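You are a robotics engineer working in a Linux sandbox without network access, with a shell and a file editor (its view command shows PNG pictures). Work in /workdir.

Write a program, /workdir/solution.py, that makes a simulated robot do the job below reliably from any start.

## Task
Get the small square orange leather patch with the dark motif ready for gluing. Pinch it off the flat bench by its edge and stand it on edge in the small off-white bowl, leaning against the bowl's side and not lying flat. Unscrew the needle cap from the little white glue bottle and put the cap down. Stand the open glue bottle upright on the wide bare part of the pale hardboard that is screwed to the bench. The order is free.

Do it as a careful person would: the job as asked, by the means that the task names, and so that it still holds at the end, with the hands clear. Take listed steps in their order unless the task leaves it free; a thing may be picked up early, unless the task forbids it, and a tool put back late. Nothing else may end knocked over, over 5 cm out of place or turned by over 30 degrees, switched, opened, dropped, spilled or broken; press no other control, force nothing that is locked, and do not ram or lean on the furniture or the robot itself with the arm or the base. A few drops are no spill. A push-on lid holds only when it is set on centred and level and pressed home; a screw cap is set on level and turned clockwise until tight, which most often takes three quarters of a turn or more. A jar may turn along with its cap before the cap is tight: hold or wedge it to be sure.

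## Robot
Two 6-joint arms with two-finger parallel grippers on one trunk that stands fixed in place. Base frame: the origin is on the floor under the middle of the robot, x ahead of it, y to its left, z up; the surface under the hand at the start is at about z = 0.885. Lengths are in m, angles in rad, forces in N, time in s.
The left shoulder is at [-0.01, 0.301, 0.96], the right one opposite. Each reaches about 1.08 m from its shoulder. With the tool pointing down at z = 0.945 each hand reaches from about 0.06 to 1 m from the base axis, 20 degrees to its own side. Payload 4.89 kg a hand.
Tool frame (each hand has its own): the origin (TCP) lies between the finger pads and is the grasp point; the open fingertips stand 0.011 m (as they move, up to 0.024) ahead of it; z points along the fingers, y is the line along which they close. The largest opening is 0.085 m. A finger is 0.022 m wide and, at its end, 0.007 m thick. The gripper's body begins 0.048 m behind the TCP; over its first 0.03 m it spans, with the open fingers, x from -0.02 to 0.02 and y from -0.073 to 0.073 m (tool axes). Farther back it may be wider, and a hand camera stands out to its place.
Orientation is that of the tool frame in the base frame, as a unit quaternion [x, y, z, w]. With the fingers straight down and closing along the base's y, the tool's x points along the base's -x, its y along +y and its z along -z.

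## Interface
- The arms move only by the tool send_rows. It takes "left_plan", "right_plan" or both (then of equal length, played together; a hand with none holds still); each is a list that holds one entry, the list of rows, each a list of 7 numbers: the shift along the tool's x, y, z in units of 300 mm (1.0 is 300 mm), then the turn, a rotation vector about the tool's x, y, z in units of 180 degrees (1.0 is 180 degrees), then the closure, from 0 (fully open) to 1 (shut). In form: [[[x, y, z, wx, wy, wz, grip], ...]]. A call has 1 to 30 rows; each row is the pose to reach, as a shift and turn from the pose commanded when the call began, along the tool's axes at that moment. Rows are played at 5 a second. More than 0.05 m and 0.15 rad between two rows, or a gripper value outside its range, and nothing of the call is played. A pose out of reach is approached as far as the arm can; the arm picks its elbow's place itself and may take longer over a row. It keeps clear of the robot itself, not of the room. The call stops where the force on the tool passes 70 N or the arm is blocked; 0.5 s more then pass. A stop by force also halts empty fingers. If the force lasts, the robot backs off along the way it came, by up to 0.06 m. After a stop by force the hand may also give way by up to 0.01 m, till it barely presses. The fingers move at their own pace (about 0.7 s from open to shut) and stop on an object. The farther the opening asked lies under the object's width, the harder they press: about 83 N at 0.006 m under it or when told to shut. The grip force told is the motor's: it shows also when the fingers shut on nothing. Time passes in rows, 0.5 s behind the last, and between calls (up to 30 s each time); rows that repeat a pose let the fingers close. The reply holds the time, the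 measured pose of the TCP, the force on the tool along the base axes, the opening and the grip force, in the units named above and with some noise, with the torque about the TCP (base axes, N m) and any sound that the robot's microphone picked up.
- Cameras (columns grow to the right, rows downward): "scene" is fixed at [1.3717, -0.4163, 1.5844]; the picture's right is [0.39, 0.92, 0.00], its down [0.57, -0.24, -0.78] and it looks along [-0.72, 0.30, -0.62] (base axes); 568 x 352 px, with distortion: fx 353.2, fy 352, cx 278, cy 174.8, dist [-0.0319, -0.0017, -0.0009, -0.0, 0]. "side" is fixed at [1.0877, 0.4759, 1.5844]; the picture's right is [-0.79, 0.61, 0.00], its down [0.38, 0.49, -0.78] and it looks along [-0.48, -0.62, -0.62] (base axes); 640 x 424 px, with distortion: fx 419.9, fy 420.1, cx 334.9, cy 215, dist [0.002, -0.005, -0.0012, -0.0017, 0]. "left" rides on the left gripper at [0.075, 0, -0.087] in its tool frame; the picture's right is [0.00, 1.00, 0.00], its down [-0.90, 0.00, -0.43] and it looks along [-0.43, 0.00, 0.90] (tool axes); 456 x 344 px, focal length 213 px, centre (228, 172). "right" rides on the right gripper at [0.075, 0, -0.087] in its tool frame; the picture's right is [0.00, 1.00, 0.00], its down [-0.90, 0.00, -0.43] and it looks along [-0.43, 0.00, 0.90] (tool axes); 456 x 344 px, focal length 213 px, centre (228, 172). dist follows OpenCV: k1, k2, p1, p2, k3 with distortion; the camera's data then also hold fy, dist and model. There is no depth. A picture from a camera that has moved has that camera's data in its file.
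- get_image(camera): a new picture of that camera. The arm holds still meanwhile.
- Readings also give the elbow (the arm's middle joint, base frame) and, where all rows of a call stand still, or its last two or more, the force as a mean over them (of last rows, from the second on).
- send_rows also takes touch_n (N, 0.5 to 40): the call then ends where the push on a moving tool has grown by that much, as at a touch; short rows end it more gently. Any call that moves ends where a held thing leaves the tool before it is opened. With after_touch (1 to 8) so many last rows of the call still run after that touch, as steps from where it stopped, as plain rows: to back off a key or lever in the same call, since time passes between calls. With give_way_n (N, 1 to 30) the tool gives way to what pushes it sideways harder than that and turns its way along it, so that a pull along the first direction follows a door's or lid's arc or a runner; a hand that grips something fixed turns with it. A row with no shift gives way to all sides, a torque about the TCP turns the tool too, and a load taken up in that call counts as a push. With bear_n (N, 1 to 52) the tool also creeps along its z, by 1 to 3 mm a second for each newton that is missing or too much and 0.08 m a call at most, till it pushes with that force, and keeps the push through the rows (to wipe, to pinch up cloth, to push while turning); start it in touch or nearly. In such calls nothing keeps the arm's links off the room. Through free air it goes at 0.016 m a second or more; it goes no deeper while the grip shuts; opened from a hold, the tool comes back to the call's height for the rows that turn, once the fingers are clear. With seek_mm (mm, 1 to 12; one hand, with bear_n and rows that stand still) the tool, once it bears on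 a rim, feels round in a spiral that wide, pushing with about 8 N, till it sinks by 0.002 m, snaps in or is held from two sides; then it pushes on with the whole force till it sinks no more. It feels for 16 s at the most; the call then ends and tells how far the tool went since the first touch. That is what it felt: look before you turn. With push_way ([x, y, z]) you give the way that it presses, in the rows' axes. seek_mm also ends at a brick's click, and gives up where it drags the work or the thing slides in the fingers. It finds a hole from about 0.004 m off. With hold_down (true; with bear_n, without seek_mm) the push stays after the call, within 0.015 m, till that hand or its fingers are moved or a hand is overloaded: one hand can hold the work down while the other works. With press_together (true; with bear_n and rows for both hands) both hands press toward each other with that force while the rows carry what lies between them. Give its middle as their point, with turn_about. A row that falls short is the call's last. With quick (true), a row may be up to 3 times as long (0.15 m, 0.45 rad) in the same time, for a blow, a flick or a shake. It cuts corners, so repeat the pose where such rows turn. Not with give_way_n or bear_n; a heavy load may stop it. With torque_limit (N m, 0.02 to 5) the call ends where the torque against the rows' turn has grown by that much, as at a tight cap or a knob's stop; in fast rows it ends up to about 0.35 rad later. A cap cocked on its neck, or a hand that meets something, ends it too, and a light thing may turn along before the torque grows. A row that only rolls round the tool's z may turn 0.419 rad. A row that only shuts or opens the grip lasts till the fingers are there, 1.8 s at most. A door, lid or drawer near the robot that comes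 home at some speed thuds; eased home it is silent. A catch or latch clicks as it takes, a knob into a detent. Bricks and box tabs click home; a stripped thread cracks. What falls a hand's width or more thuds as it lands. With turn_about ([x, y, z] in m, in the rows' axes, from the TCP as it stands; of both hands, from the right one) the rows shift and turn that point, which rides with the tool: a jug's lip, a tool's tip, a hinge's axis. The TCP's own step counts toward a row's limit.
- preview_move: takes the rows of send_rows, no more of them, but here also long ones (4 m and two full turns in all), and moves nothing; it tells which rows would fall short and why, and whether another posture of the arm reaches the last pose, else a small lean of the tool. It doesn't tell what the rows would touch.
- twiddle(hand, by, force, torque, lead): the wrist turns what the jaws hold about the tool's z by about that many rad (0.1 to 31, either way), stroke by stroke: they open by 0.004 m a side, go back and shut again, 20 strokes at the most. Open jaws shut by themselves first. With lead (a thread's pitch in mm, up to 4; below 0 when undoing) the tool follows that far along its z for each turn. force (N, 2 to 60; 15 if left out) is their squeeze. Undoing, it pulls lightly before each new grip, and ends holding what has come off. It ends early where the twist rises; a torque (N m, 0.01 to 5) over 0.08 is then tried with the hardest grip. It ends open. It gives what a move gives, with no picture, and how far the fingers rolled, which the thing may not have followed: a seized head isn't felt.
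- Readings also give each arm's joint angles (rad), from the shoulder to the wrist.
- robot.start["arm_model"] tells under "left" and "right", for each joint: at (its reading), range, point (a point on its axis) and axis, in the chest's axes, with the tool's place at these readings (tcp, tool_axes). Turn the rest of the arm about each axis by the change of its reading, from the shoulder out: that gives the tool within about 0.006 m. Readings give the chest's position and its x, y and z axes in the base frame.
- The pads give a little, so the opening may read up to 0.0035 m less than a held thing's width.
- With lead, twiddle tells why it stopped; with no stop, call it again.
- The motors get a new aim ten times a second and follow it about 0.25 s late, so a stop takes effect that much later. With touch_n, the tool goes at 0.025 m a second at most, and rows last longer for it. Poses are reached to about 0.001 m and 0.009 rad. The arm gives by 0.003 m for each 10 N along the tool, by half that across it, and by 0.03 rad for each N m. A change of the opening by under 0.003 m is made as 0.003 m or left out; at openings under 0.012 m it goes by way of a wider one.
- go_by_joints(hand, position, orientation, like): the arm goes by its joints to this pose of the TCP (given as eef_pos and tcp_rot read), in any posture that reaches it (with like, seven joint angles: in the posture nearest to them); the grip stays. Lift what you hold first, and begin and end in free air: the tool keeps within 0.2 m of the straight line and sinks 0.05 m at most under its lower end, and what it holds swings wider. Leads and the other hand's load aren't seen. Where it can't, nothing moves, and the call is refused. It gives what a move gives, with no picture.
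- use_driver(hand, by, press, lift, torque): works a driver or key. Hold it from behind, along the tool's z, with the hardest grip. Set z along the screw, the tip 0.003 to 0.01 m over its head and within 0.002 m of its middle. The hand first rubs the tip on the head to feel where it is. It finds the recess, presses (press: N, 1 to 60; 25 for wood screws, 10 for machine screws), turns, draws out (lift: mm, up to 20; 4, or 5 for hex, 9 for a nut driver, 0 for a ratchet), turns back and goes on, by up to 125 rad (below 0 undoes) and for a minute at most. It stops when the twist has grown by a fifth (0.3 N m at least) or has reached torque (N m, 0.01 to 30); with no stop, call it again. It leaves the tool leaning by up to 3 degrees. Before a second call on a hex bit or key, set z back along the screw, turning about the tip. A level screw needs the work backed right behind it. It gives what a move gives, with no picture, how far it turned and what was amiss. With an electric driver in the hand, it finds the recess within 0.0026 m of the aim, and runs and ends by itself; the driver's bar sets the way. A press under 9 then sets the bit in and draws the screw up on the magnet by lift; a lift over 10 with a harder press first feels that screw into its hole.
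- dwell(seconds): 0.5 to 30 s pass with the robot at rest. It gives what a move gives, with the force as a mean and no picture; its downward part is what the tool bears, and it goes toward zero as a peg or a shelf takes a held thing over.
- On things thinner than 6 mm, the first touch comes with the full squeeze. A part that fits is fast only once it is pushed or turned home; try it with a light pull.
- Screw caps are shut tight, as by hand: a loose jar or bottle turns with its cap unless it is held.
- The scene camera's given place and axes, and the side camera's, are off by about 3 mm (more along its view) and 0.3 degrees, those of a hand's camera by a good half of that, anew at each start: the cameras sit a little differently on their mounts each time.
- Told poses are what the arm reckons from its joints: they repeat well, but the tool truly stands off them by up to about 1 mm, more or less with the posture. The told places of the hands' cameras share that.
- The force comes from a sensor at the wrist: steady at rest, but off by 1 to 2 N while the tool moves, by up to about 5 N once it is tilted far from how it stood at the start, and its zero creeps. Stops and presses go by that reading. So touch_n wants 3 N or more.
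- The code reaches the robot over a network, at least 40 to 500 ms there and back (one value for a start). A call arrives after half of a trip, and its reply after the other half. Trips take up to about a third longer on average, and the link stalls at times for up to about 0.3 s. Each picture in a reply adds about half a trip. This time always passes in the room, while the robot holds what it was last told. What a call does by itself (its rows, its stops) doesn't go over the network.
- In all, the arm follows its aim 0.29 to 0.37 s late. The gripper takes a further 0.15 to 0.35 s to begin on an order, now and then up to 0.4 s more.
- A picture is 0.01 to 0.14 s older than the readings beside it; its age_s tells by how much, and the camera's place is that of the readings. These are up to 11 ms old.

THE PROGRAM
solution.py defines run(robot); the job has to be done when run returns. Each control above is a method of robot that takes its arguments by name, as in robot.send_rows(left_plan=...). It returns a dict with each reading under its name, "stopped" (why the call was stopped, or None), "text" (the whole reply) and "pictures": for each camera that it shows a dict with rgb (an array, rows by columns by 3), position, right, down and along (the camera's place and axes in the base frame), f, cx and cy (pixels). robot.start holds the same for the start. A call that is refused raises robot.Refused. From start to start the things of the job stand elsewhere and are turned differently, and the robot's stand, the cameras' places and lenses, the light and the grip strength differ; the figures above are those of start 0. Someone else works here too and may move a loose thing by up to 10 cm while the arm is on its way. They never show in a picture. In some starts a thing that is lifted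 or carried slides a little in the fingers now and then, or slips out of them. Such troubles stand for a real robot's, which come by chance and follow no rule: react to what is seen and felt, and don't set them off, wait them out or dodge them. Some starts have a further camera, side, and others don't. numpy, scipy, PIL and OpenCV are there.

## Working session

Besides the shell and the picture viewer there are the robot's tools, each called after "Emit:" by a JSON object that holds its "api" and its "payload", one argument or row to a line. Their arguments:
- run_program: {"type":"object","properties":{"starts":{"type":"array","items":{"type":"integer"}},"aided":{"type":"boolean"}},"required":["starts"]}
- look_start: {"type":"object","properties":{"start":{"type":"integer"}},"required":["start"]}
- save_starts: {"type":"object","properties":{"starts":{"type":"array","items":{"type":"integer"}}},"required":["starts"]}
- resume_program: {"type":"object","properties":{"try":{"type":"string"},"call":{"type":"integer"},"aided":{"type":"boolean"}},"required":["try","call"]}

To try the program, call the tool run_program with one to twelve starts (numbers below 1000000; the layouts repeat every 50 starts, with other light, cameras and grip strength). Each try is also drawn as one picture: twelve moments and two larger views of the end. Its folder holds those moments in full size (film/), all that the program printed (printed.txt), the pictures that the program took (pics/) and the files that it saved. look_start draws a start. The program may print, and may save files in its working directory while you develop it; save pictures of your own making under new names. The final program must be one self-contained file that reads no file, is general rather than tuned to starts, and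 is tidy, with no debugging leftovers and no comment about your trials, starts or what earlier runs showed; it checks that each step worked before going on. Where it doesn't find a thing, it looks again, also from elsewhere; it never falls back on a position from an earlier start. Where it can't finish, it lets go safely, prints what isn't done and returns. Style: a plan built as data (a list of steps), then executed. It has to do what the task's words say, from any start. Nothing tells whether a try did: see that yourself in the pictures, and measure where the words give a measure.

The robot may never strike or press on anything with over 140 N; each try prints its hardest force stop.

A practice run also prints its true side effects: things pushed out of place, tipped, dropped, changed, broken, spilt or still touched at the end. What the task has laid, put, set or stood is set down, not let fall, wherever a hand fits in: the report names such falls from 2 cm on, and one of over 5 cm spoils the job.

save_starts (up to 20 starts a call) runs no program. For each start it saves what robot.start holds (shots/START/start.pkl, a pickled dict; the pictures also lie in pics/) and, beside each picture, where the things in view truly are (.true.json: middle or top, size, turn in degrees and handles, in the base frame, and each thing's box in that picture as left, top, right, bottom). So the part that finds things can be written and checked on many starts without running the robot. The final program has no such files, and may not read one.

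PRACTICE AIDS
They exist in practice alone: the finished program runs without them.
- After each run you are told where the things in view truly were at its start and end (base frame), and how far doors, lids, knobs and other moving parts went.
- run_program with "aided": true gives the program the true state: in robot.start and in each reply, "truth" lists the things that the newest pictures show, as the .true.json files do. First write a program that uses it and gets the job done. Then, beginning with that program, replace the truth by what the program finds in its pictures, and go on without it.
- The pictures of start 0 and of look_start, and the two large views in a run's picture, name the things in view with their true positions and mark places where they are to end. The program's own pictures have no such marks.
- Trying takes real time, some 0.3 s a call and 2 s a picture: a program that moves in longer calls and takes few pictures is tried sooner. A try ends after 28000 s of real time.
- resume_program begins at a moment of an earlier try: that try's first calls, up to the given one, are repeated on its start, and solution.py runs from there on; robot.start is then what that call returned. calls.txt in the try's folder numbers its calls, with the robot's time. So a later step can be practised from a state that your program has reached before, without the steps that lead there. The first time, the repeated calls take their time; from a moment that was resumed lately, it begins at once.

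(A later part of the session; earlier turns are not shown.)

```bash
cd /workdir && cat p2_vision.py
```

```text
# ---------------------------------------------------------------- pictures

def fingertip(opening):
    """How far the fingertips stand ahead of the TCP."""
    return 0.0232 - 0.0122 * (opening / FULL_OPENING) ** 3


def chain(points):
    """A line through the points, as short pieces with two ends each."""
    return np.stack([points[..., :-1, :], points[..., 1:, :]], -2)


def stretch(a, b, count=10, margin=0.1):
    """The pieces of a straight edge, without its rounded ends."""
    return chain(a + np.linspace(margin, 1 - margin, count + 1)[:, None] * (b - a))


def circle(middle, radius, count=48):
    angles = np.linspace(0, 2 * np.pi, count + 1)
    return chain(middle + radius * np.c_[np.cos(angles), np.sin(angles), 0 * angles])


class View:
    """A hand camera's picture. Its colours are kept as logarithms, whose
    differences hardly change with the light, and the own fingers are blanked."""

    def __init__(self, picture, pose, opening, mount):
        self.pose, self.opening = pose, opening
        self.eye = np.array(picture["position"]) + pose[1] @ mount
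        self.axes = np.array([picture["right"], picture["down"], picture["along"]])
        self.focus, self.centre = picture["f"], np.array([picture["cx"], picture["cy"]]) - 0.5
        rgb = cv2.GaussianBlur(picture["rgb"].astype(np.float32), (0, 0), 0.7)
        self.grey = np.sqrt(rgb.mean(2) / np.percentile(rgb.mean(2), 70))
        rgb[self.hand_mask(rgb.shape[:2])] = np.nan
        self.rgb, self.colour = rgb, np.log(rgb + 8)
        red, green, self.blue = np.ascontiguousarray(self.colour.transpose(2, 0, 1))
        self.warm = red - self.blue
        self.leather = red - green + 0.4 * self.warm

    def hand_mask(self, shape):
        place, axes = self.pose
        inner, tip = self.opening / 2, fingertip(self.opening)
        parts = [[(0.011, inner, inner + 0.007, tip), (0.011, inner, inner + 0.008, tip - 0.038)],
                 [(0.007, inner, inner + 0.016, tip - 0.007), (0.008, inner, inner + 0.018, tip - 0.038)],
                 [(0.014, inner + 0.003, inner + 0.020, tip - 0.036), (0.020, 0.012, 0.085, -0.062)],
                 [(0.020, 0.0, 0.040, -0.052), (0.036, 0.0, 0.040, -0.066)]]
        mask = np.zeros(shape, np.uint8)
        for part in parts:
            for side in (1, -1):
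                corners = [(x, side * y, z) for half, near, far, z in part
                           for x in (half, -half) for y in (near, far)]
                pixels = self.project(place + np.array(corners) @ axes.T)
                cv2.fillConvexPoly(mask, cv2.convexHull(np.round(pixels).astype(np.int32)), 1)
        return cv2.dilate(mask, np.ones((3, 3))) > 0

    def project(self, points):
        seen = (points - self.eye) @ self.axes.T
        return self.centre + self.focus * seen[..., :2] / np.maximum(seen[..., 2:], 1e-3)

    def trace(self, outline):
        """Middle and outward normal, in pixels, of each piece of an outline
        that runs anticlockwise as the camera sees it."""
        ends = self.project(outline)
        way = ends[..., 1, :] - ends[..., 0, :]
        return ends.mean(-2), way[..., ::-1] * (-1, 1) / (np.linalg.norm(way, axis=-1)[..., None] + 1e-9)

    @staticmethod
    def sample(image, pixels):
        """The image at these pixels; nan where nothing is seen."""
        count = pixels.size // 2
        spots = np.resize(pixels.astype(np.float32), (count // 1024 + 1, 1024, 2))
        values = cv2.remap(image, spots, None, cv2.INTER_LINEAR, borderValue=(np.nan,) * 3)
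        return values.reshape(-1, *image.shape[2:])[:count].reshape(pixels.shape[:-1] + image.shape[2:])

    def step(self, image, pixels, outward):
        """The image just inside an outline, less the image just outside it."""
        return self.sample(image, pixels - outward) - self.sample(image, pixels + outward)


# Each of these tells how clearly an edge of its kind runs through the pixels; 1 is clear.

def finger_edge(view, pixels, outward):
    return -view.step(view.grey, pixels, outward) / 0.12


def mat_edge(view, pixels, outward):
    return -view.step(view.warm, pixels, outward) / 0.15


def patch_edge(view, pixels, outward):
    clarity = view.step(view.leather, pixels, outward) / 0.14
    return np.where(clarity > 1, 1 + np.linalg.norm(view.step(view.rgb, pixels, outward), axis=-1) / 5, clarity)


def rim_edge(view, pixels, outward):
    sides = view.sample(view.blue, pixels - 2 * outward) + view.sample(view.blue, pixels + 2 * outward)
    return (view.sample(view.blue, pixels) - sides / 2) / 0.08


def bottle_edge(view, pixels, outward):
    def change(way):
        red, green, blue = np.moveaxis(view.step(view.colour, pixels, way), -1, 0)
        return np.sqrt(green ** 2 + 6 * (red - green) ** 2 + 6 * (blue - green) ** 2)

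    return (change(outward) - change(outward[..., ::-1] * (1, -1))) / 0.14


def merit(views, outlines, edge, gap=1.5):
    """How well each of many outlines lies on edges; unseen pieces count as none."""
    total = 0.0
    for view in views:
        pixels, outward = view.trace(outlines(view))
        total += np.nan_to_num(np.clip(edge(view, pixels, gap * outward), -0.5, 1)).mean(-1)
    return total / len(views)


def snap(views, outline, guess, scale, edge, reach=4.0):
    """Fit the values of outline(values, view) to the edges near it. They may stray
    from the guess by about the scale. Also tells the share of the outline found."""
    guess, values = np.array(guess, float), np.array(guess, float)
    for span in (reach, reach * 0.7, 2.0, 1.5):
        offsets, marks = np.arange(-span, span + 0.01, 0.2), []
        for view in views:
            pixels, outward = view.trace(outline(values, view))
            clarity = edge(view, pixels[:, None] + offsets[:, None] * outward[:, None], outward[:, None])
            seen = np.isfinite(clarity[:, np.abs(offsets) < 1]).all(1)
            clarity = np.nan_to_num(clarity) * (1 - 0.3 * (offsets / span) ** 2)
            weight = np.clip(clarity.max(1), 0, 1) * seen
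            marks.append((pixels + offsets[clarity.argmax(1), None] * outward, outward, weight))
        weight = np.concatenate([mark[2] for mark in marks])

        def misses(trial):
            return np.concatenate([((view.project(outline(trial, view)).mean(-2) - mark[0]) * mark[1]).sum(1)
                                   for view, mark in zip(views, marks)])

        def cost(stray):
            off = weight * misses(guess + scale * stray) / (0.25 * span)
            return np.r_[0.25 * span * np.sign(off) * np.sqrt(np.log1p(off ** 2)), stray]

        values = guess + scale * optimize.least_squares(cost, (values - guess) / scale, max_nfev=12).x
    return values, np.mean((np.abs(misses(values)) < 1.0) & (weight > 0.5))


def grid(middle, half_x, half_y, pitch):
    xs, ys = (np.arange(-half, half + pitch / 2, pitch) for half in (half_x, half_y))
    return middle + np.stack(np.meshgrid(xs, ys, [0.0], indexing="ij"), -1)[:, :, 0]


def peaks(score, count, size=9):
    """Indices of the highest local maxima of a map."""
    tops = np.argwhere(score == ndimage.maximum_filter(score, size))
    return [tuple(top) for top in tops[np.argsort(-score[tuple(tops.T)])[:count]]]


def measure_mount(view):
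    """How far the camera sits from its told place, by where it sees the fingers; or None.
    A fourth value takes up the blur, which makes the fingers look stouter or slimmer."""
    place, axes = view.pose
    inner, tip = view.opening / 2, fingertip(view.opening)

    def outline(values, _):
        pieces = []
        for side in (1, -1):
            near, far = side * (inner - values[3]), side * (inner + 0.007 + values[3])
            half, end = 0.011 + values[3], tip + values[3]
            corners = np.array([(half, far, end - 0.006), (half, far, end), (half, near, end),
                                (-half, near, end), (-half, near, end - 0.03)])[::side]
            pieces += [stretch(a, b, 6, 0.2) for a, b in zip(corners, corners[1:])]
        return place + (np.concatenate(pieces) - values[:3]) @ axes.T

    trials = grid(vec(0, 0), 0.006, 0.006, 0.001).reshape(-1, 3)
    score = merit([view], lambda v: outline(np.zeros(4), v) - (trials @ axes.T)[:, None, None], finger_edge)
    values, share = snap([view], outline, [*trials[score.argmax()], 0], np.r_[[0.003] * 3, 0.0003], finger_edge)
    return values[:3] if share > 0.85 else None


# ---------------------------------------------------------------- finding things

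def find_mat_corner(view):
    """The near right corner of the grey cutting mat, or None."""
    places = grid(vec(0.55, -0.28, MAT_Z), 0.30, 0.30, 0.004)
    warm = view.sample(view.warm, view.project(places))
    score = 0.0
    for axis in (0, 1):
        drop = np.nan_to_num(np.clip((np.roll(warm, 2, axis) - np.roll(warm, -2, axis)) / 0.2, 0, 1))
        drop = ndimage.uniform_filter1d(drop, 25, 1 - axis, mode="constant")
        score = score + np.roll(drop, -13, 1 - axis) - 0.5 * np.roll(drop, 13, 1 - axis)

    def outline(values, _):
        corner = vec(*values, MAT_Z)
        return np.concatenate([stretch(corner + vec(0, 0.15), corner, 20),
                               stretch(corner, corner + vec(0.1, 0), 20)])

    best = peaks(score, 1)[0]
    (x, y), share = snap([view], outline, places[best][:2], np.array([0.01, 0.01]), mat_edge)
    return vec(x, y, MAT_Z) if score[best] > 1.55 and share > 0.8 else None


def is_bare(view, middle, radius):
    """Whether only plain, pale board is seen around a place."""
    places = grid(middle, radius, radius, 0.003)
    pixels = view.project(places[np.linalg.norm(places - middle, axis=-1) < radius])
    tint = view.sample(view.leather, pixels)
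    odd = sum(np.abs(view.step(view.blue, pixels, np.array(way))) for way in ((1.5, 0), (0, 1.5))) > 0.2
    return np.mean(odd | ~(np.abs(tint - np.nanmedian(tint)) < 0.15)) < 0.04


# Height and radius along the parts of the bottle.
BODY = np.array([(0.003, 0.015), (0.049, 0.015), (0.053, 0.0135), (0.056, 0.0105)])
CAPPED = (BODY, np.array([(0.059, 0.0093), (0.068, 0.0093)]), np.array([(0.070, 0.0062), (0.080, 0.002)]))
UNCAPPED = (BODY, np.array([(0.059, 0.007), (0.066, 0.007)]))


def bottle_outline(foot, view, parts):
    """Outline of an upright bottle, or of one at each of many feet, as this view sees it."""
    sight = view.eye - foot
    rise, distance = sight[..., 2:], np.linalg.norm(sight[..., :2], axis=-1, keepdims=True)
    facing = np.arctan2(sight[..., 1:2], sight[..., :1])

    def line(height, radius, angle):
        offsets = np.broadcast_arrays(radius * np.cos(facing + angle), radius * np.sin(facing + angle), height)
        return chain(foot[..., None, :] + np.stack(offsets, -1))

    pieces = [line(0.0015, 0.0138, np.linspace(-1.0, 1.0, 7))]
    for part in parts:
        height = np.linspace(part[0, 0], part[-1, 0], int(np.ptp(part[:, 0]) / 0.003) + 2)
        radius = np.interp(height, *part.T)
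        grazing = np.arccos(np.clip((radius + np.gradient(radius, height) * (rise - height)) / distance, -0.95, 0.95))
        pieces += [line(height, radius, grazing), line(height, radius, -grazing)[..., ::-1, :]]
    return np.concatenate(pieces, -3)


def plain_white(view, feet):
    """How white and free of any pattern the body of a bottle at each foot would be."""
    across = np.cross(UP, view.eye - feet)
    across *= 0.007 / np.linalg.norm(across, axis=-1, keepdims=True)
    body = np.arange(0.008, 0.053, 0.004)[:, None] * UP
    colour = np.array([view.sample(view.colour, view.project((feet + side * across)[:, None] + body))
                       for side in (-1, 0, 1)])
    shoulder = colour[:, :, -3:]
    white = 0.6 + shoulder.mean(-1) - np.nanmedian(view.colour[::8, ::8]) - 3 * np.ptp(shoulder, axis=-1)
    pattern = np.abs(np.diff(colour, 2, axis=2)).mean(-1) / 0.12
    return (np.nan_to_num(np.clip(white, -0.5, 1)).mean((0, 2))
            - np.nan_to_num(np.minimum(pattern, 1.5), nan=0.5).mean((0, 2)))


def find_bottle(views, around, half, parts):
    """The foot of the upright bottle within a square around a place, or None."""
    places = grid(around, half, half, min(np.linalg.norm(around - view.eye) for view in views) / 100)
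    places = places.reshape(-1, 3)
    white = np.min([plain_white(view, places) for view in views], 0)
    likely = np.argsort(-white)[:3000]
    score = merit(views, lambda view: bottle_outline(places[likely], view, parts), bottle_edge) + 0.4 * white[likely]
    (x, y), share = snap(views, lambda v, view: bottle_outline(vec(*v, around[2]), view, parts),
                         places[likely[score.argmax()], :2], np.array([0.01, 0.01]), bottle_edge, 3.0)
    return vec(x, y, around[2]) if score.max() + share > 1.05 else None


def find_held_bottle(view, foot):
    """The foot of the bottle in the hand, which may have slid down from where it was; or None."""
    trials = np.concatenate([grid(foot - UP * drop, 0.003, 0.003, 0.0015).reshape(-1, 3)
                             for drop in np.arange(-0.004, 0.03, 0.001)])
    score = merit([view], lambda _: bottle_outline(trials, view, CAPPED), bottle_edge)
    seen, share = snap([view], lambda v, _: bottle_outline(v, view, CAPPED),
                       trials[score.argmax()], np.full(3, 0.002), bottle_edge, 3.0)
    return seen if share > 0.35 else None


def mouth_is_open(view, foot):
    """Whether the dark inside of the bottle shows from above."""
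    mouth = view.sample(view.blue, view.project(grid(foot + UP * 0.066, 0.005, 0.005, 0.001)))
    shoulder = view.sample(view.blue, view.trace(circle(foot + UP * 0.052, 0.012))[0])
    return np.nanmedian(shoulder) - np.nanpercentile(mouth, 15) > 0.3


def rims(view, around, half):
    """The likeliest places of the bowl's rim, a bright ring with grey inside it:
    each with how well it fits and the share of the ring that is seen."""
    around, ring = at_height(around, BOWL_RIM_Z), circle(vec(0, 0), RIM_RADIUS, 32)
    places = grid(around, half, half, np.linalg.norm(around - view.eye) / 150)

    def score_of(middles):
        pixels, outward = view.trace(middles[:, None, None] + ring)
        bright = np.clip(rim_edge(view, pixels, outward), -0.5, 1)
        greyer = np.clip(-view.step(view.warm, pixels, 4 * outward) / 0.12, -0.5, 1)
        return np.nan_to_num(bright + greyer).sum(-1) / np.maximum(np.isfinite(bright + greyer).sum(-1), 22)

    score = np.array([score_of(row) for row in places])
    for peak in peaks(score, 3):
        (x, y, radius), share = snap([view], lambda v, _: circle(vec(v[0], v[1], BOWL_RIM_Z), v[2]),
                                     [*places[peak][:2], RIM_RADIUS], np.array([0.005, 0.005, 0.001]), rim_edge, 3.0)
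        if abs(radius - RIM_RADIUS) < 0.002:
            yield vec(x, y, BOWL_RIM_Z), score[peak], share


def find_bowl(view, around, half):
    """The middle of the bowl's rim within a square around a place, or None."""
    return next((middle for middle, fit, share in rims(view, around, half)
                 if fit > 1.0 and share > 0.45 and fit + share > 1.85), None)


def bowl_is_at(view, bowl):
    """Whether the bowl, which may be half hidden, is still in its place."""
    return any(fit + share > 1.25 and apart(middle, bowl) < 0.005 for middle, fit, share in rims(view, bowl, 0.008))


# The columns of axes run along the patch, across it and out of its upper face.
# Its front and back edge are not quite square to its sides: skews are their slopes.
Patch = namedtuple("Patch", "middle axes skews")


def patch_axes(heading, slope=0.0):
    """Axes of a patch whose front points to the heading and dips by the slope."""
    return spin(UP * np.radians(heading)) @ spin([0.0, np.radians(slope), 0.0])


def patch_outline(middle, axes, skews=(0.0, 0.0), length=PATCH_LENGTH, width=PATCH_WIDTH):
    front, back = np.multiply(skews, width)
    corners = np.array([(length - front, -width), (length + front, width),
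                        (back - length, width), (-back - length, -width)]) / 2 @ axes[:, :2].T
    return middle + np.concatenate([stretch(corners[k - 1], corners[k]) for k in range(4)])


def find_flat_patch(view, around, half, allowed):
    """The patch, lying either face up within a square around a place; or None."""
    z = around[2] + 0.0015
    places = grid(at_height(around, z), half + 0.04, half + 0.04, 0.004)
    tint = view.sample(view.leather, view.project(places))
    seen = np.isfinite(tint)
    near, far = (ndimage.uniform_filter(np.nan_to_num(tint), size)
                 / (ndimage.uniform_filter(seen * 1.0, size) + 1e-6) for size in (9, 19))
    score, places = np.where(seen & allowed(places), near - far, -1)[10:-10, 10:-10], places[10:-10, 10:-10]
    headings, nudges = np.arange(0, 180, 6.0), grid(vec(0, 0), 0.006, 0.006, 0.002).reshape(-1, 3)
    shapes = np.array([patch_outline(vec(0, 0), patch_axes(heading)) for heading in headings])
    for peak in peaks(score, 8):
        if score[peak] < 0.03:
            break
        middles = places[peak] + nudges
        fits = merit([view], lambda _: middles[:, None, None, None] + shapes, patch_edge, 2.0)
        nudge, turn = np.unravel_index(fits.argmax(), fits.shape)
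        (x, y, heading, *skews, length, width), share = snap(
            [view], lambda v, _: patch_outline(vec(v[0], v[1], z), patch_axes(v[2]), v[3:5], *v[5:]),
            [*middles[nudge, :2], headings[turn], 0, 0, PATCH_LENGTH, PATCH_WIDTH],
            np.array([0.005, 0.005, 10, 0.06, 0.06, 0.005, 0.005]), patch_edge, 5.0)
        if width > length:
            heading, skews, length, width = heading + 90, (0, 0), width, length
        if share > 0.8 and abs(length - PATCH_LENGTH) < 0.004 and abs(width - PATCH_WIDTH) < 0.0035:
            return Patch(vec(x, y, around[2] + 0.001), patch_axes(heading), tuple(skews))
    return None


def find_held_patch(view, held):
    """Where the patch now sits in the tool's frame, given how it was taken; or None.
    It can slide between the pads and swing about the line from one pad to the other."""
    place, axes = view.pose

    def shifted(values):
        swing = spin([0.0, np.radians(values[3]), 0.0])
        middle = PAD_CORNER + swing @ (held.middle + held.axes @ values[:3] - PAD_CORNER)
        return Patch(middle, swing @ held.axes @ spin(UP * np.radians(values[4])), held.skews)

    def outline(values, _):
        patch = shifted(values)
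        face = patch_outline(patch.middle + patch.axes[:, 2] * 0.001, patch.axes, patch.skews, PATCH_LENGTH - 0.0007)
        return place + face @ axes.T

    trials = [(slide, side, 0, swing, 0) for slide in np.arange(-0.009, 0.01, 0.003)
              for side in (-0.002, 0, 0.002) for swing in range(-24, 25, 6)]
    fits = merit([view], lambda _: np.array([outline(trial, _) for trial in trials]), patch_edge, 2.0)
    values, share = snap([view], outline, trials[np.argmax(fits - 0.001 * np.abs(trials)[:, 3])],
                         np.array([0.004, 0.002, 0.0003, 6, 3]), patch_edge, 5.0)
    if abs(values[3]) < 4:  # so small a swing hardly shows, and is more likely none
        values[3] *= 0.3
    return shifted(values) if share > 0.56 else None


def leather_in_bowl(view, bowl):
    """Whether something of the patch's colour shows inside the bowl's rim."""
    places = grid(bowl, 0.033, 0.033, 0.0015)
    tint = view.sample(view.leather, view.project(places[np.linalg.norm(places - bowl, axis=-1) < 0.033]))
    return np.mean(tint > np.nanpercentile(tint, 20) + 0.3) > 0.04


def find_leaning_patch(view, bowl):
    """Heading and slope of the patch if it stands on its edge against the bowl's side, or None."""
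    def outline(values, _):
        heading, slope, back, side, roll, *skews = values
        axes = patch_axes(heading, slope)
        foot = at_height(bowl, BOWL_FLOOR_Z + 0.001) - flat(heading) * back + axes[:, 1] * side
        return patch_outline(foot - axes[:, 0] * PATCH_LENGTH / 2, axes @ spin(UP * np.radians(roll)), skews)

    trials = [(heading, slope, RIM_CONTACT - (BOWL_RIM_Z - BOWL_FLOOR_Z) / np.tan(np.radians(slope)), 0, 0, 0, 0)
              for heading in range(0, 360, 8) for slope in range(40, 81, 4)]
    fits = merit([view], lambda _: np.array([outline(trial, _) for trial in trials]), patch_edge, 2.5)
    values, share = snap([view], outline, trials[fits.argmax()],
                         np.array([8, 6, 0.003, 0.002, 3, 0.05, 0.05]), patch_edge, 5.0)
    return values[:2] if share > 0.6 else None
```

```bash
cd /workdir && sed -n 1,420p p3_job.py
```

```text
# ---------------------------------------------------------------- the workplace

# Places are taken from the mat's corner, once that is found.
SPOTS = [vec(0.10, -0.075), vec(0.125, -0.075), vec(0.10, -0.10), vec(0.15, -0.075)]
CAP_BESIDE = vec(0.08, 0.0)
BOTTLE_AREAS = [vec(0.36, 0.38), vec(0.17, 0.42), vec(0.17, 0.12), vec(0.12, -0.08)]
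LEVER_PUNCH = vec(0.19, -0.37)
BARE_ROUTE = [vec(0.30, 0.425), vec(0.17, 0.425), vec(0.04, 0.425), vec(0.04, 0.21), vec(0.04, 0.0)]
STRIP_MIDDLE, BENCH_EDGE = -0.17, -0.316

LOOKOUTS = [("right", 0.35, -0.33), ("left", 0.35, 0.15), ("right", 0.35, -0.08), ("right", 0.45, -0.45),
            ("left", 0.35, 0.40), ("right", 0.55, -0.20), ("left", 0.55, 0.15)]
HOLD_HEADING = -58
PINCH_TILT, PINCH_BEHIND, STAND_SLOPE, LEAST_SLOPE = 55, 0.015, 77.5, 58


class Job:
    """The two arms, and what is known of the things."""

    def __init__(self, robot):
        readings = dict(robot.start)
        self.left, self.right = Arm(robot, "left", readings), Arm(robot, "right", readings)
        self.arms = (self.right, self.left)
        self.arm = self.right
        self.corner = self.spot = self.bottle = self.bowl = self.bowl_home = self.patch = self.held = None
        self.capped, self.bowl_filled, self.lean_heading = True, False, None
        self.failed_pinches, self.failed_leans = [], []

    @property
    def bottle_parts(self):
        return CAPPED if self.capped else UNCAPPED

    def use(self, arm):
        """Work with this arm, with the other one out of its way."""
        (self.left if arm is self.right else self.right).park()
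        self.arm = arm
        return arm

    def on_surface(self, point):
        x, y, _ = point - self.corner
        return at_height(point, BENCH_Z if x < -0.012 or y < -0.2 else MAT_Z if min(x, y) > 0 else BOARD_Z)

    def in_front(self, points):
        """Whether places lie on the bare strip of the bench or on the near part of the boards."""
        x, y, _ = np.moveaxis(points - self.corner, -1, 0)
        return x < np.where((y > -0.19) & (y < 0.63), 0.14, -0.02)

    def obstacles(self, bowl=True):
        things = [(self.corner + LEVER_PUNCH, 0.08, 1.45), (self.spot + CAP_BESIDE / 2, 0.07, 0.99)]
        return things + [(self.bowl, BOWL_RADIUS, BOWL_RIM_Z)] * bowl

    def lookouts(self):
        """Views of the bench from above, from one place after another."""
        for side, x, y in LOOKOUTS:
            arm = self.use(getattr(self, side))
            arm.travel(vec(x, y, 1.28), tool_axes(0))
            yield arm.look()


def check_cameras(job):
    for arm in job.arms:
        job.use(arm).jaws(0.05)
        for outward in (0.2, 0.05, 0.32):
            arm.travel(vec(0.36, outward * np.sign(arm.base[1]), TRAVEL_Z), tool_axes(0, -25))
            mount = measure_mount(arm.look())
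            if mount is not None:
                arm.mount = arm.mount + mount
                break


def find_spot(job):
    job.corner = next((corner for corner in map(find_mat_corner, job.lookouts()) if corner is not None), None)
    if job.corner is None:
        raise Trouble("the cutting mat beside the hardboard is not in view")
    for arm in job.arms:
        arm.bench_edge = job.corner[0] + BENCH_EDGE
    spots = [at_height(job.corner + offset, BOARD_Z) for offset in SPOTS]
    job.use(job.right).travel(*viewpoint(spots[0] + CAP_BESIDE / 2, 0, 0, 0.3, above=12), 1.1)
    view = job.right.look()
    job.spot = next((spot for spot in spots
                     if is_bare(view, spot, 0.04) and is_bare(view, spot + CAP_BESIDE, 0.025)), None)
    if job.spot is None:
        raise Trouble("no bare place shows on the hardboard")


def spot_is_known(job):
    return job.spot is not None


# ---------------------------------------------------------------- the bottle

def locate_bottle(job):
    arm = job.use(job.left)
    last_seen = [] if job.bottle is None else [job.bottle]
    for area in last_seen + [job.corner + offset for offset in BOTTLE_AREAS]:
        views = []
        for turn in (27, -18):
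            arm.travel(*viewpoint(at_height(area, 0.93), arm.bearing(area) + turn, 30, 0.33))
            views.append(arm.look())
        job.bottle = find_bottle(views, job.on_surface(area), 0.18, job.bottle_parts)
        if job.bottle is not None:
            return
    raise Trouble("the bottle is not seen standing anywhere")


def grip_bottle(job, grasp, axes, opening):
    """Bring the left hand to the bottle, making sure on the way that it is still there."""
    arm = job.use(job.left)
    arm.jaws(0.046)
    arm.travel(grasp - axes[:, 2] * 0.1, axes)
    for back, options in ((0.06, {}), (0.035, {"step": 0.008}), (0.0, {"step": 0.005, "touch_n": 6})):
        arm.go(grasp - axes[:, 2] * back, axes, **options)
        seen = find_bottle([arm.look()], job.bottle, 0.02, job.bottle_parts)
        if seen is None or apart(seen, job.bottle) > 0.016 or abs((seen - job.bottle) @ axes[:, 1]) > 0.005:
            raise Trouble("the bottle is no longer where it was seen")
    if not arm.grasp(opening, Load(BOTTLE_WIDTH, None)):
        raise Trouble("the left hand did not get hold of the bottle")


def pick_bottle(job):
    axes = tool_axes(job.left.bearing(job.bottle) - 5, 45)
    grip_bottle(job, job.bottle + UP * 0.038 - axes[:, 2] * 0.012, axes, 0.0265)


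def stand_bottle(job):
    """Carry the bottle low over the bare parts of the mat, watching it in the hand, and set it down."""
    arm = job.left
    place, axes = arm.pose
    foot = axes.T @ (job.bottle - place)
    route = [job.corner + offset for offset in BARE_ROUTE] + [job.spot]
    route = route[np.argmin([apart(point, job.bottle) for point in route]):]
    stages = [(job.bottle + vec(-0.01, 0.005), axes, 0.01)]
    stages += [(point, tool_axes(max(arm.bearing(point) - 5, HOLD_HEADING), 45), 0.03) for point in route]
    for point, axes, step in stages:
        try:
            arm.go(at_height(point, MAT_Z + 0.022) - axes @ foot, axes, step=step)
        finally:
            expected = arm.pose[0] + arm.pose[1] @ foot
            job.bottle = job.on_surface(expected)
        seen = find_held_bottle(arm.look(), expected)
        if not arm.holds() or seen is None or expected[2] - seen[2] > 0.01:
            raise Trouble("the bottle has slipped in the hand")
    if not arm.touch_down((job.spot - axes @ foot)[2], 0.012):
        raise Trouble("the bottle did not meet the hardboard")
    release_bottle(job)


def release_bottle(job):
    job.left.release(0.046)
    job.left.shift(-job.left.pose[1][:, 2] * 0.07, step=0.01)


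def bottle_is_on_board(job):
    """Look down on the spot from three sides, which also tells whether the bottle is open.
    A lying bottle can pass for a standing one, but only from one side."""
    arm, views = job.use(job.right), []
    for heading in (32, -58, -148):
        arm.travel(job.spot + UP * 0.16, tool_axes(heading), 1.045)
        views.append(arm.look())
    foot = find_bottle(views, job.spot, 0.04, (BODY,))
    if foot is None:
        return False
    feet = [find_bottle([view], foot, 0.004, (BODY,)) for view in views]
    if sum(seen is not None and apart(seen, foot) < 0.005 for seen in feet) < 2:
        return False
    job.bottle, job.capped = foot, sum(mouth_is_open(view, foot) for view in views) < 2
    return apart(foot, job.spot) < 0.03


def hold_bottle(job):
    """Grip the bottle low down, which leaves room for the other hand above."""
    grasp = job.bottle - flat(HOLD_HEADING) * 0.019 + UP * 0.0285
    grip_bottle(job, grasp, tool_axes(HOLD_HEADING, 50), 0.026)


def unscrew_cap(job):
    """Turn the cap stroke by stroke, until a light pull no longer lifts the other hand."""
    left, right = job.left, job.right
    back, forth = tool_axes(HOLD_HEADING - 40), tool_axes(HOLD_HEADING + 40)
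    right.jaws(0.028)
    right.travel(job.bottle + UP * 0.135, back, 1.1)
    right.go(job.bottle + UP * 0.083, step=0.005, touch_n=6)
    for stroke in range(1, 17):
        if stroke == 9:
            left.jaws(0.024)
        if not (right.grasp(0.013, Load(CAP_WIDTH, None)) and left.holds()):
            raise Trouble("the hands do not hold the cap and the bottle")
        grip = job.bottle + UP * (0.083 + 0.0006 * min(stroke, 6))
        right.move(grip, forth, turn=0.14, strained=True, torque_limit=2)
        level = left.pose[0][2]
        right.move(grip + UP * 0.005, strained=True, hold=3)
        if left.pose[0][2] - level < 0.001 and not right.move(grip + UP * 0.016, step=0.004, touch_n=5):
            if not right.holds():
                raise Trouble("the cap slipped out of the hand")
            return
        right.move(grip, strained=True)
        right.release(0.028)
        right.move(grip, back, turn=0.14, strained=True)
    raise Trouble("the cap does not come off")


def put_cap_down(job):
    arm = job.right
    arm.go(at_height(job.spot + CAP_BESIDE, arm.pose[0][2]), tool_axes(HOLD_HEADING), step=0.02)
    if not (arm.touch_down(BOARD_Z + 0.083 - CAP_FOOT, 0.008) and arm.holds()):
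        raise Trouble("the cap was not set on the hardboard")
    arm.release(0.03)
    arm.shift(UP * 0.14, step=0.015)


def bottle_is_open(job):
    return bottle_is_on_board(job) and not job.capped


# ---------------------------------------------------------------- the patch

def survey(job, patch=True):
    """Find the bowl and, if asked, the patch lying on the bench."""
    job.bowl = job.patch = None
    for view in job.lookouts():
        middle = vec(view.eye[0] + 0.15, view.eye[1], BENCH_Z)
        if job.bowl is None:
            job.bowl = find_bowl(view, middle, 0.3)
        if patch and job.patch is None:
            job.patch = find_flat_patch(view, middle, 0.3, job.in_front)
        if job.bowl is not None and (job.patch or not patch):
            return
    raise Trouble(f"the {'bowl' if job.bowl is None else 'patch'} is not seen on the bench")


def pinch_pose(patch, heading):
    """The hand comes from behind the patch, camera up, so that the lower corners of its pads reach the bench."""
    axes = tool_axes(heading + 180, -PINCH_TILT)
    return patch.middle - UP * 0.001 - flat(heading) * PINCH_BEHIND - axes @ PAD_CORNER, axes


def over_bowl_pose(bowl, heading):
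    """From here the camera sees the whole bowl past the fingers, which are tilted as for leaning the patch."""
    return at_height(bowl, 1.0) - flat(heading) * 0.025, tool_axes(heading + 180, STAND_SLOPE - PINCH_TILT)


def repeats(failures, arm, heading):
    """How often this arm has already failed in about this direction."""
    return sum(used is arm and flat(way) @ flat(heading) > 0.85 for used, way in failures)


def lean_headings(job, arm):
    """The ways that the patch can face when this arm leans it in the bowl, the easiest first."""
    options = []
    for heading in range(0, 360, 20):
        over, axes = over_bowl_pose(job.bowl, heading)
        places = [at_height(job.bowl, 0.94), at_height(job.bowl, 1.0), at_height(over, 0.94), over]
        room = min(arm.room(place, axes, job.obstacles(bowl=False)) for place in places)
        if room > 0.01:
            roll = arm.solve(over, axes)[6]
            cost = abs(roll - arm.read("joint angles")[6]) + abs(roll) - 30 * min(room, 0.06)
            options.append((cost + repeats(job.failed_leans, arm, heading), heading))
    return [heading for _, heading in sorted(options)]


def best_pinch(job, arms, patch, failures=()):
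    """The arm and the way to come at the patch that leave most room, or None."""
    options = []
    for arm in arms:
        for heading in heading_of(patch.axes[:, 0]) + np.array([0, 180]):
            place, axes = pinch_pose(patch, heading)
            poses = [(place, axes), (place + UP * 0.1, axes), (at_height(place, CARRY_Z), tool_axes(heading + 180))]
            room, failed = min(arm.room(*pose, job.obstacles()) for pose in poses), repeats(failures, arm, heading)
            if room > 0.003 and failed < 3:
                options.append((min(room, 0.025) - 0.002 * abs(arm.solve(place, axes)[6]) - 0.01 * failed,
                                arm, heading))
    return max(options, key=lambda option: option[0])[1:] if options else None


def drag_patch(job, arms):
    """Slide the patch with a fingertip to a place where there is room to pinch it."""
    start = job.patch.middle
    goals = [start + flat(way) * length for length in (0.06, 0.12) for way in range(0, 360, 30)]
    goals = [goal for goal in goals if abs(goal[0] - job.corner[0] - STRIP_MIDDLE) < 0.12
             and min(apart(p, job.bowl) for p in np.linspace(start, goal, 9)[1:]) > min(apart(start, job.bowl), 0.08)]
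    for twist, goal in [(twist, goal) for twist in (0, 50, -50) for goal in goals]:
        turn = spin(UP * np.radians(twist))
        if not best_pinch(job, arms, Patch(goal, turn @ job.patch.axes, None)):
            continue
        for arm in job.arms:
            axes, lift = tool_axes(arm.bearing(start)), UP * (fingertip(0) + 0.001)
            if min(arm.room(start + lift, axes), arm.room(goal + lift, turn @ axes)) > 0:
                job.use(arm).jaws(0.0)
                arm.travel(start + lift + UP * 0.04, axes)
                if not arm.touch_down((start + lift)[2], 0.005):
                    raise Trouble("the fingertip did not meet the patch")
                arm.go(at_height(goal, arm.pose[0][2] - 0.001), turn @ axes, step=0.005, turn=0.06)
                arm.shift(UP * 0.06, step=0.01)
                return
    raise Trouble("there is no room to pinch the patch")


def pinch_patch(job):
    """Come down on the patch, correcting by each new look, and close lightly on its edges."""
    if apart(job.patch.middle, job.bowl) < BOWL_RADIUS:
        raise Trouble("the patch lies in the bowl")
    arms = [arm for arm in job.arms if lean_headings(job, arm)]
    if not best_pinch(job, arms, job.patch, job.failed_pinches):
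        drag_patch(job, arms)
        job.failed_pinches.clear()
        survey(job)
    choice = best_pinch(job, arms, job.patch, job.failed_pinches)
    if not choice:
        raise Trouble("there is no room to pinch the patch")
    job.failed_pinches.append(choice)
    arm, heading = choice
    job.use(arm).jaws(0.05)

    def look_again(leeway):
        seen = find_flat_patch(arm.look(), job.on_surface(job.patch.middle), 0.03, job.in_front)
        if not seen or apart(seen.middle, job.patch.middle) > leeway or abs(seen.axes[:, 0] @ flat(heading)) < 0.98:
            raise Trouble("the patch is no longer where it was seen")
        if seen.axes[:, 0] @ flat(heading) < 0:
            seen = Patch(seen.middle, seen.axes * (-1, -1, 1), seen.skews[::-1])
        job.patch = seen
        return heading_of(seen.axes[:, 0])

    place, axes = pinch_pose(job.patch, heading)
    arm.travel(place + UP * 0.05, axes)
    for height, leeway in ((0.012, 0.015), (0.006, 0.004)):
        heading = look_again(leeway)
        place, axes = pinch_pose(job.patch, heading)
        arm.go(place + UP * height, axes, step=0.012)
    if not arm.touch_down(place[2], 0.006, force=4):
        raise Trouble("the fingers did not meet the bench")
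    arm.move(arm.pose[0] - UP * 0.001)
    look_again(0.0025)
    if not arm.grasp(PATCH_WIDTH - 0.001, Load(PATCH_WIDTH, (place, axes))):
        raise Trouble("the fingers did not catch the patch's edges")
    middle = arm.pose[1].T @ (job.patch.middle - arm.pose[0])
    job.held = Patch(middle * (1, 0, 1), axes.T @ patch_axes(heading), job.patch.skews)
    arm.shift(UP * 0.018, step=0.006)
    if not arm.holds():
        raise Trouble("the patch stayed on the bench")


def see_held_patch(job, view):
    """The front edge of the held patch, in the tool's frame, and the angle between the patch and the bench
    when the fingers point down."""
    patch = find_held_patch(view, job.held)
    if not (patch and job.arm.holds()):
        raise Trouble("the patch is not between the fingers")
    slope = np.degrees(np.arctan2(patch.axes[2, 0], patch.axes[0, 0]))
    foot = patch.middle + patch.axes[:, 0] * PATCH_LENGTH / 2
    if abs(slope - PINCH_TILT) > 15 or np.linalg.norm(foot - PAD_CORNER) < 0.034:
        raise Trouble("the patch has slid too far between the fingers")
    return foot, slope


def hover_by_bowl(job):
    """Bring the patch, hanging from the fingers, to just short of the bowl, wherever that is now."""
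    arm, misses = job.arm, 0
    for _ in range(8):
        headings = lean_headings(job, arm)
        if not headings:
            raise Trouble(f"the bowl is out of the {arm.side} arm's reach")
        job.lean_heading = headings[0]
        place, axes = over_bowl_pose(job.bowl, job.lean_heading)
        place = place + flat(job.lean_heading) * (0.0, 0.11, -0.11)[misses % 3]
        seen = None
        if arm.room(place, axes, job.obstacles(bowl=False)) > 0:
            arm.travel(place, axes, CARRY_Z)
            view = arm.look()
            see_held_patch(job, view)
            job.failed_pinches.clear()
            seen = find_bowl(view, place, 0.15)
        if seen is None:
            misses += 1
            continue
        arrived = misses % 3 == 0 and apart(seen, job.bowl) < 0.015
        job.bowl, misses = seen, 0
        if arrived:
            return
    raise Trouble("the bowl is no longer where it was seen")


def lower_into_bowl(job):
    """Lower the patch, almost upright, to just over the bowl's floor; False if the bowl has gone."""
    arm, way = job.arm, flat(job.lean_heading)
    foot, slope = see_held_patch(job, arm.look())
    axes = tool_axes(job.lean_heading + 180, STAND_SLOPE - slope)
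    for back, z, step in ((0.010, BOWL_RIM_Z + 0.01, 0.015), (0.012, BOWL_FLOOR_Z + 0.002, 0.008)):
        arm.go(at_height(job.bowl, z) - way * back - axes @ foot, axes, step=step, turn=0.1)
        view = arm.look()
        if np.linalg.norm(see_held_patch(job, view)[0] - foot) > 0.003 or not bowl_is_at(view, job.bowl):
            return False
    return True


def carry_patch(job):
    arm = job.arm
    upright = tool_axes(heading_of(job.patch.axes[:, 0]) + 180)
    arm.go(at_height(arm.pose[0], CARRY_Z), upright, step=0.012, turn=0.1)
    try:
        for _ in range(3):
            hover_by_bowl(job)
            if lower_into_bowl(job):
                return
    finally:
        job.failed_leans.append((arm, job.lean_heading))
    raise Trouble("the patch does not get into the bowl")


def lean_patch(job):
    """Bring the patch up against the bowl's side, which centres the bowl on it, and stand it on
    the floor. The jaws open only a little, so that they stay clear of the rim."""
    arm = job.arm
    place, axes = arm.aim
    place = place - flat(job.lean_heading) * 0.012
    arm.go(place, step=0.002)
    if not arm.move(place - UP * 0.009, step=0.0006, hold=0, strained=True, touch_n=2.5):
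        arm.move(arm.pose[0] + UP * 0.0005)
    arm.release(PATCH_WIDTH + 0.0021)
    arm.shift(-axes[:, 2] * 0.035, step=0.005)
```

```bash
cd /workdir && sed -n '420,$p' p3_job.py
```

```text
def look_into_bowl(job):
    """A view down into the bowl, wherever that is now."""
    for _ in range(3):
        if job.bowl is None:
            survey(job, patch=False)
        for arm in sorted(job.arms, key=lambda arm: arm is not job.arm):
            headings = lean_headings(job, arm)
            if headings:
                heading = job.lean_heading if job.lean_heading in headings else headings[0]
                place, axes = over_bowl_pose(job.bowl, heading)
                job.use(arm).travel(place, axes, place[2])
                view = arm.look()
                job.bowl = find_bowl(view, job.bowl, 0.03)
                if job.bowl is not None:
                    return view
                break
    raise Trouble("the inside of the bowl can't be seen")


def patch_leans(job):
    job.bowl_filled = False
    view = look_into_bowl(job)
    job.bowl_filled = leather_in_bowl(view, job.bowl)
    leaning = find_leaning_patch(view, job.bowl) if job.bowl_filled else None
    return leaning is not None and leaning[1] > LEAST_SLOPE


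# ---------------------------------------------------------------- a patch that has slid flat

def bowl_pose(bowl, heading, tilt):
    axes = tool_axes(heading, tilt)
    return at_height(bowl, BOWL_RIM_Z - 0.003) + axes[:, 2] * 0.002, axes


def room_with_bowl(job, arm, heading, stations):
    """Least room at the stations (place of the bowl, lift, tilt), and over the first and the last one."""
    stations = [*stations, *[(bowl, 0.1, tilt) for bowl, _, tilt in (stations[0], stations[-1])]]
    least = 0.03
    for bowl, lift, tilt in stations:
        place, axes = bowl_pose(bowl, heading, tilt)
        least = min(least, arm.room(place + UP * lift, axes, job.obstacles(bowl=False)))
        if least < 0:
            break
    return least


def move_bowl(job, arm, heading, stations):
    """Grip the bowl across its rim at the first station, take it through the others and set it down."""
    poses = [bowl_pose(bowl, heading, tilt) for bowl, _, tilt in stations]
    place, axes = poses[0]
    job.use(arm).jaws(FULL_OPENING)
    arm.travel(place - axes[:, 2] * 0.07, axes)
    arm.go(place, step=0.005, touch_n=6)
    if not arm.grasp(0.069, Load(2 * BOWL_RADIUS, poses[0])):
        raise Trouble("the hand did not get hold of the bowl")
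    for (place, axes), (bowl, lift, _) in zip(poses[1:-1], stations[1:-1]):
        arm.go(place + UP * lift, axes, step=0.012, turn=0.1, hold=2)
        job.bowl = bowl
    place, axes = poses[-1]
    arm.move(place - UP * 0.001, step=0.003, touch_n=20)
    arm.release(FULL_OPENING)
    arm.shift(-axes[:, 2] * 0.07, step=0.01)


def shift_bowl(job, goal):
    options = []
    for tilt in (0, 30):
        stations = [(job.bowl, 0, tilt), (job.bowl, 0.008, tilt), (goal, 0.008, tilt), (goal, 0, tilt)]
        options += [(room_with_bowl(job, arm, heading, stations), arm, heading, stations)
                    for arm in job.arms for heading in range(0, 360, 30)]
    room, *best = max(options, key=lambda option: option[0])
    if room <= 0:
        raise Trouble("there is no room to move the bowl")
    move_bowl(job, *best)
    look_into_bowl(job)
    if apart(job.bowl, goal) > 0.015:
        raise Trouble("the bowl did not get to its place")


def best_tipping(job, bowl):
    """Arm, heading and stations to tip the bowl out over the bare strip from this place, or None."""
    options = []
    for heading in range(0, 360, 15):
        ahead, landing = bowl + flat(heading) * 0.06, bowl + flat(heading) * 0.1
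        x, y, _ = landing - job.corner
        if (abs(x - STRIP_MIDDLE) < 0.1 and -0.2 < y < 0.55
                and min(apart(point, landing) for point in np.linspace(bowl, job.bowl_home, 9)) > 0.08):
            stations = [(bowl, 0, 45), (bowl, 0.02, 45), (ahead, 0.02, 45), (ahead, 0.02, -15), (ahead, 0.02, -72),
                        (ahead, 0.035, -72), (bowl, 0.035, 45), (bowl, 0, 45)]
            for arm in job.arms:
                room = room_with_bowl(job, arm, heading, stations)
                if room > 0:
                    options.append((room - 0.1 * abs(x - STRIP_MIDDLE), arm, heading, stations))
    return max(options, key=lambda option: option[0])[1:] if options else None


def empty_bowl(job):
    """No finger fits behind a patch that has slid flat in the bowl: tip it out, low over the
    bare bench. Where the arm has no room for that, the bowl is first moved towards the middle."""
    if not job.bowl_filled:
        return
    if job.bowl_home is None:
        job.bowl_home = job.bowl
    middle = vec(job.corner[0] + STRIP_MIDDLE + 0.03, -0.08, BOWL_RIM_Z)
    places = np.linspace(job.bowl, middle, int(apart(job.bowl, middle) / 0.05) + 2)
    place = next((place for place in places if best_tipping(job, place)), None)
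    if place is None:
        raise Trouble("there is no room to tip the patch out of the bowl")
    if apart(place, job.bowl) > 0:
        shift_bowl(job, place)
    move_bowl(job, *(best_tipping(job, job.bowl) or best_tipping(job, place)))
    job.bowl_filled = leather_in_bowl(look_into_bowl(job), job.bowl)
    if job.bowl_filled:
        raise Trouble("the patch is still in the bowl")


def put_bowl_back(job):
    if job.bowl_home is not None and job.bowl is not None and apart(job.bowl, job.bowl_home) > 0.02:
        shift_bowl(job, job.bowl_home)


# ---------------------------------------------------------------- the plan

# A goal's steps are run, from the first one again after a mishap, until its check passes.
Goal = namedtuple("Goal", "wording needs steps check tries")

BENCH = Goal("find the bare part of the hardboard", None,
             [check_cameras, find_spot], spot_is_known, 2)
BOTTLE = Goal("stand the glue bottle on the hardboard", BENCH,
              [locate_bottle, pick_bottle, stand_bottle], bottle_is_on_board, 4)
CAP = Goal("unscrew the cap and put it down", BOTTLE,
           [hold_bottle, unscrew_cap, put_cap_down, release_bottle], bottle_is_open, 3)
PATCH = Goal("lean the patch in the bowl", BENCH,
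             [empty_bowl, put_bowl_back, survey, pinch_patch, carry_patch, lean_patch], patch_leans, 8)
PLAN = [BENCH, BOTTLE, CAP, PATCH]


def attempt(job, action):
    """What the action returns; after a mishap the hands let go and the answer is False."""
    try:
        return action(job)
    except (Trouble, ValueError) as trouble:
        print(f"{action.__name__}: {trouble}")
    for arm in job.arms:
        try:
            arm.let_go()
        except Trouble as trouble:
            print(f"letting go: {trouble}")
    return False


def reach(job, goal):
    for _ in range(goal.tries):
        all(attempt(job, step) is not False for step in goal.steps)
        if attempt(job, goal.check):
            return True
    return False


def park_arms(job):
    for arm in job.arms:
        arm.park()


def run(robot):
    job, done = Job(robot), {}
    for review in (False, True):
        for goal in PLAN:
            ready = goal.needs is None or done[goal.needs.wording]
            done[goal.wording] = ready and (review and attempt(job, goal.check) or reach(job, goal))
    attempt(job, park_arms)
    for wording, finished in done.items():
        print(f"{'done' if finished else 'NOT DONE'}: {wording}")
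```

```bash
cd /workdir && cat sub.py dev_log.py h4.py && ls && ls runs
```

```text
def sub(f,a,b):
    s=open(f).read();assert s.count(a)==1,(f,a,s.count(a));open(f,'w').write(s.replace(a,b))


import json as _json, sys as _sys
_LOG=[];_T={};_NOTE=[]
def _look(self):
    r=self.robot.get_image(camera=self.side);f=_sys._getframe(1);names=[]
    while f and len(names)<3:names.append(f.f_code.co_name);f=f.f_back
    _T.pop('needle cap',None)
    for t in r.get('truth',[]):_T[t['name']]=t
    _LOG.append(dict(tag=names[0],via=names,side=self.side,p=self.pose[0].tolist(),R=self.pose[1].tolist(),w=float(self.read('gripper_width')),t=self.readings['t'],mount=self.mount.tolist(),
        found=[],truth={k:_T[k] for k in ('square leather patch','dye dish','glue bottle','needle cap','bare hardboard') if k in _T}))
    return View(r['pictures'][self.side],self.pose,self.read('gripper_width'),self.mount)
Arm.look=_look
def _plain(x):
    if isinstance(x,(tuple,list)):return [_plain(y) for y in x]
    return np.asarray(x).tolist() if x is not None else None
def _wrap(name):
    f=globals()[name]
    def g(*a,**k):
        r=f(*a,**k);_LOG[-1]['found'].append([name,_plain(r),_plain(a[1]) if len(a)>1 else None])
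        if name=='find_leaning_patch':print('lean',None if r is None else round(r[1]),_T.get('square leather patch',{}).get('tilt',''),end=' ')
        return r
    globals()[name]=g
for _n in 'measure_mount find_mat_corner is_bare find_bottle find_held_bottle mouth_is_open find_bowl bowl_is_at find_flat_patch find_held_patch leather_in_bowl find_leaning_patch'.split():_wrap(_n)
_CALLS=[];_send=Arm.send
def _logsend(self,rows,**o):
    s=_send(self,rows,**o);f=_sys._getframe(1)
    while f.f_code.co_name in('move','go','shift','travel','touch_down','jaws','park','grasp','release'):f=f.f_back
    _CALLS.append([round(self.readings['t'],1),f.f_code.co_name,f.f_lineno,self.side[0],len(rows),s,self.pose[0].round(4).tolist(),float(self.read('gripper_width')),float(self.read('gripper_force')),self.read('contact_force').tolist()])
    return s
Arm.send=_logsend
_run=run
import builtins as _b
def print(*a,**k):
    t=' '.join(map(str,a))
    if not t.startswith('done'):_b.print(t.replace('did not get where it should: ','').split('; the comm')[0],**k)
def run(robot):
    try:_run(robot)
    finally:_json.dump(_LOG,open('log.json','w'));_json.dump(_CALLS,open('moves.json','w'))
from ev import *
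import warnings;warnings.simplefilter('ignore')
A=[l for l in every('03[047]_*') if l['via'][:2]==['views_of_spot','measure_bottle']];out=[]
for k in range(0,len(A),3):
    vs=[V(l) for l in A[k:k+3]];l=A[k];spot=at_height(l['p'],BOARD_Z);foot=find_bottle(vs,spot,.04,(BODY,))
    b=l['truth']['glue bottle']
    if foot is None:print(l['run'],'none',b['tilt']);continue
    e=[find_bottle([v],foot,.004,(BODY,)) for v in vs];e=[9.9 if x is None else round(float(apart(x,foot))*1e3,1) for x in e]
    if b.get('tilt',0)>5 or max(e)>3:print(l['run'],b.get('tilt'),e)
    out.append(max(e))
print(len(out),np.median(out))
at.py
b1.py
b2.py
dev_job0.py
dev_log.py
dev_peek.py
dev_rel.py
ds.py
e1.py
e10.py
e11.py
e12.py
e2.py
e3.py
e4.py
e5.py
e6.py
e7.py
e8.py
e9.py
ev.py
geo.py
h1.py
h2.py
h3.py
h4.py
k1.py
k2.py
k3.py
k4.py
k5.py
lib.py
m.py
meas.py
mk.sh
mont.py
mt.py
mv.py
off.py
p1_core.py
p2_vision.py
p3_job.py
pics
r1.py
rep.py
rl.py
rl2.py
rs.py
rs2.py
rs3.py
runs
shots
solution.py
start0
sub.py
t.py
tab.py
v
003_start0
004_start0
005_start0
006_start0
007_start0
008_start0
009_start0
010_start0
011_start0
012_start0
013_start0
014_start0
015_start1
015_start2
016_start10
016_start11
016_start12
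016_start13
016_start14
016_start3
016_start4
016_start5
016_start6
016_start7
016_start8
016_start9
017_start11
017_start3
017_start8
018_start9
019_start10
020_start10
021_start14
021_start5
021_start8
021_start9
022_start14
022_start5
022_start9
023_start1
023_start14
023_start2
023_start5
024_start10
024_start14
024_start5
024_start9
025_start10
025_start14
025_start5
025_start9
026_start11
027_start11
028_start1
028_start2
029_start1
029_start12
029_start13
029_start3
029_start4
029_start6
030_start0
030_start10
030_start11
030_start13
030_start14
030_start15
030_start16
030_start17
030_start5
030_start7
030_start8
030_start9
031_start13
032_start13
033_start11
034_start11
034_start13
034_start18
034_start19
034_start20
034_start32
034_start37
034_start7
035_start1
035_start2
036_start1
036_start11
036_start13
036_start14
036_start16
036_start2
036_start20
036_start24
036_start4
036_start5
036_start6
036_start9
037_start18
037_start21
037_start23
037_start26
037_start27
037_start28
037_start31
037_start32
037_start33
037_start36
037_start39
037_start7
```

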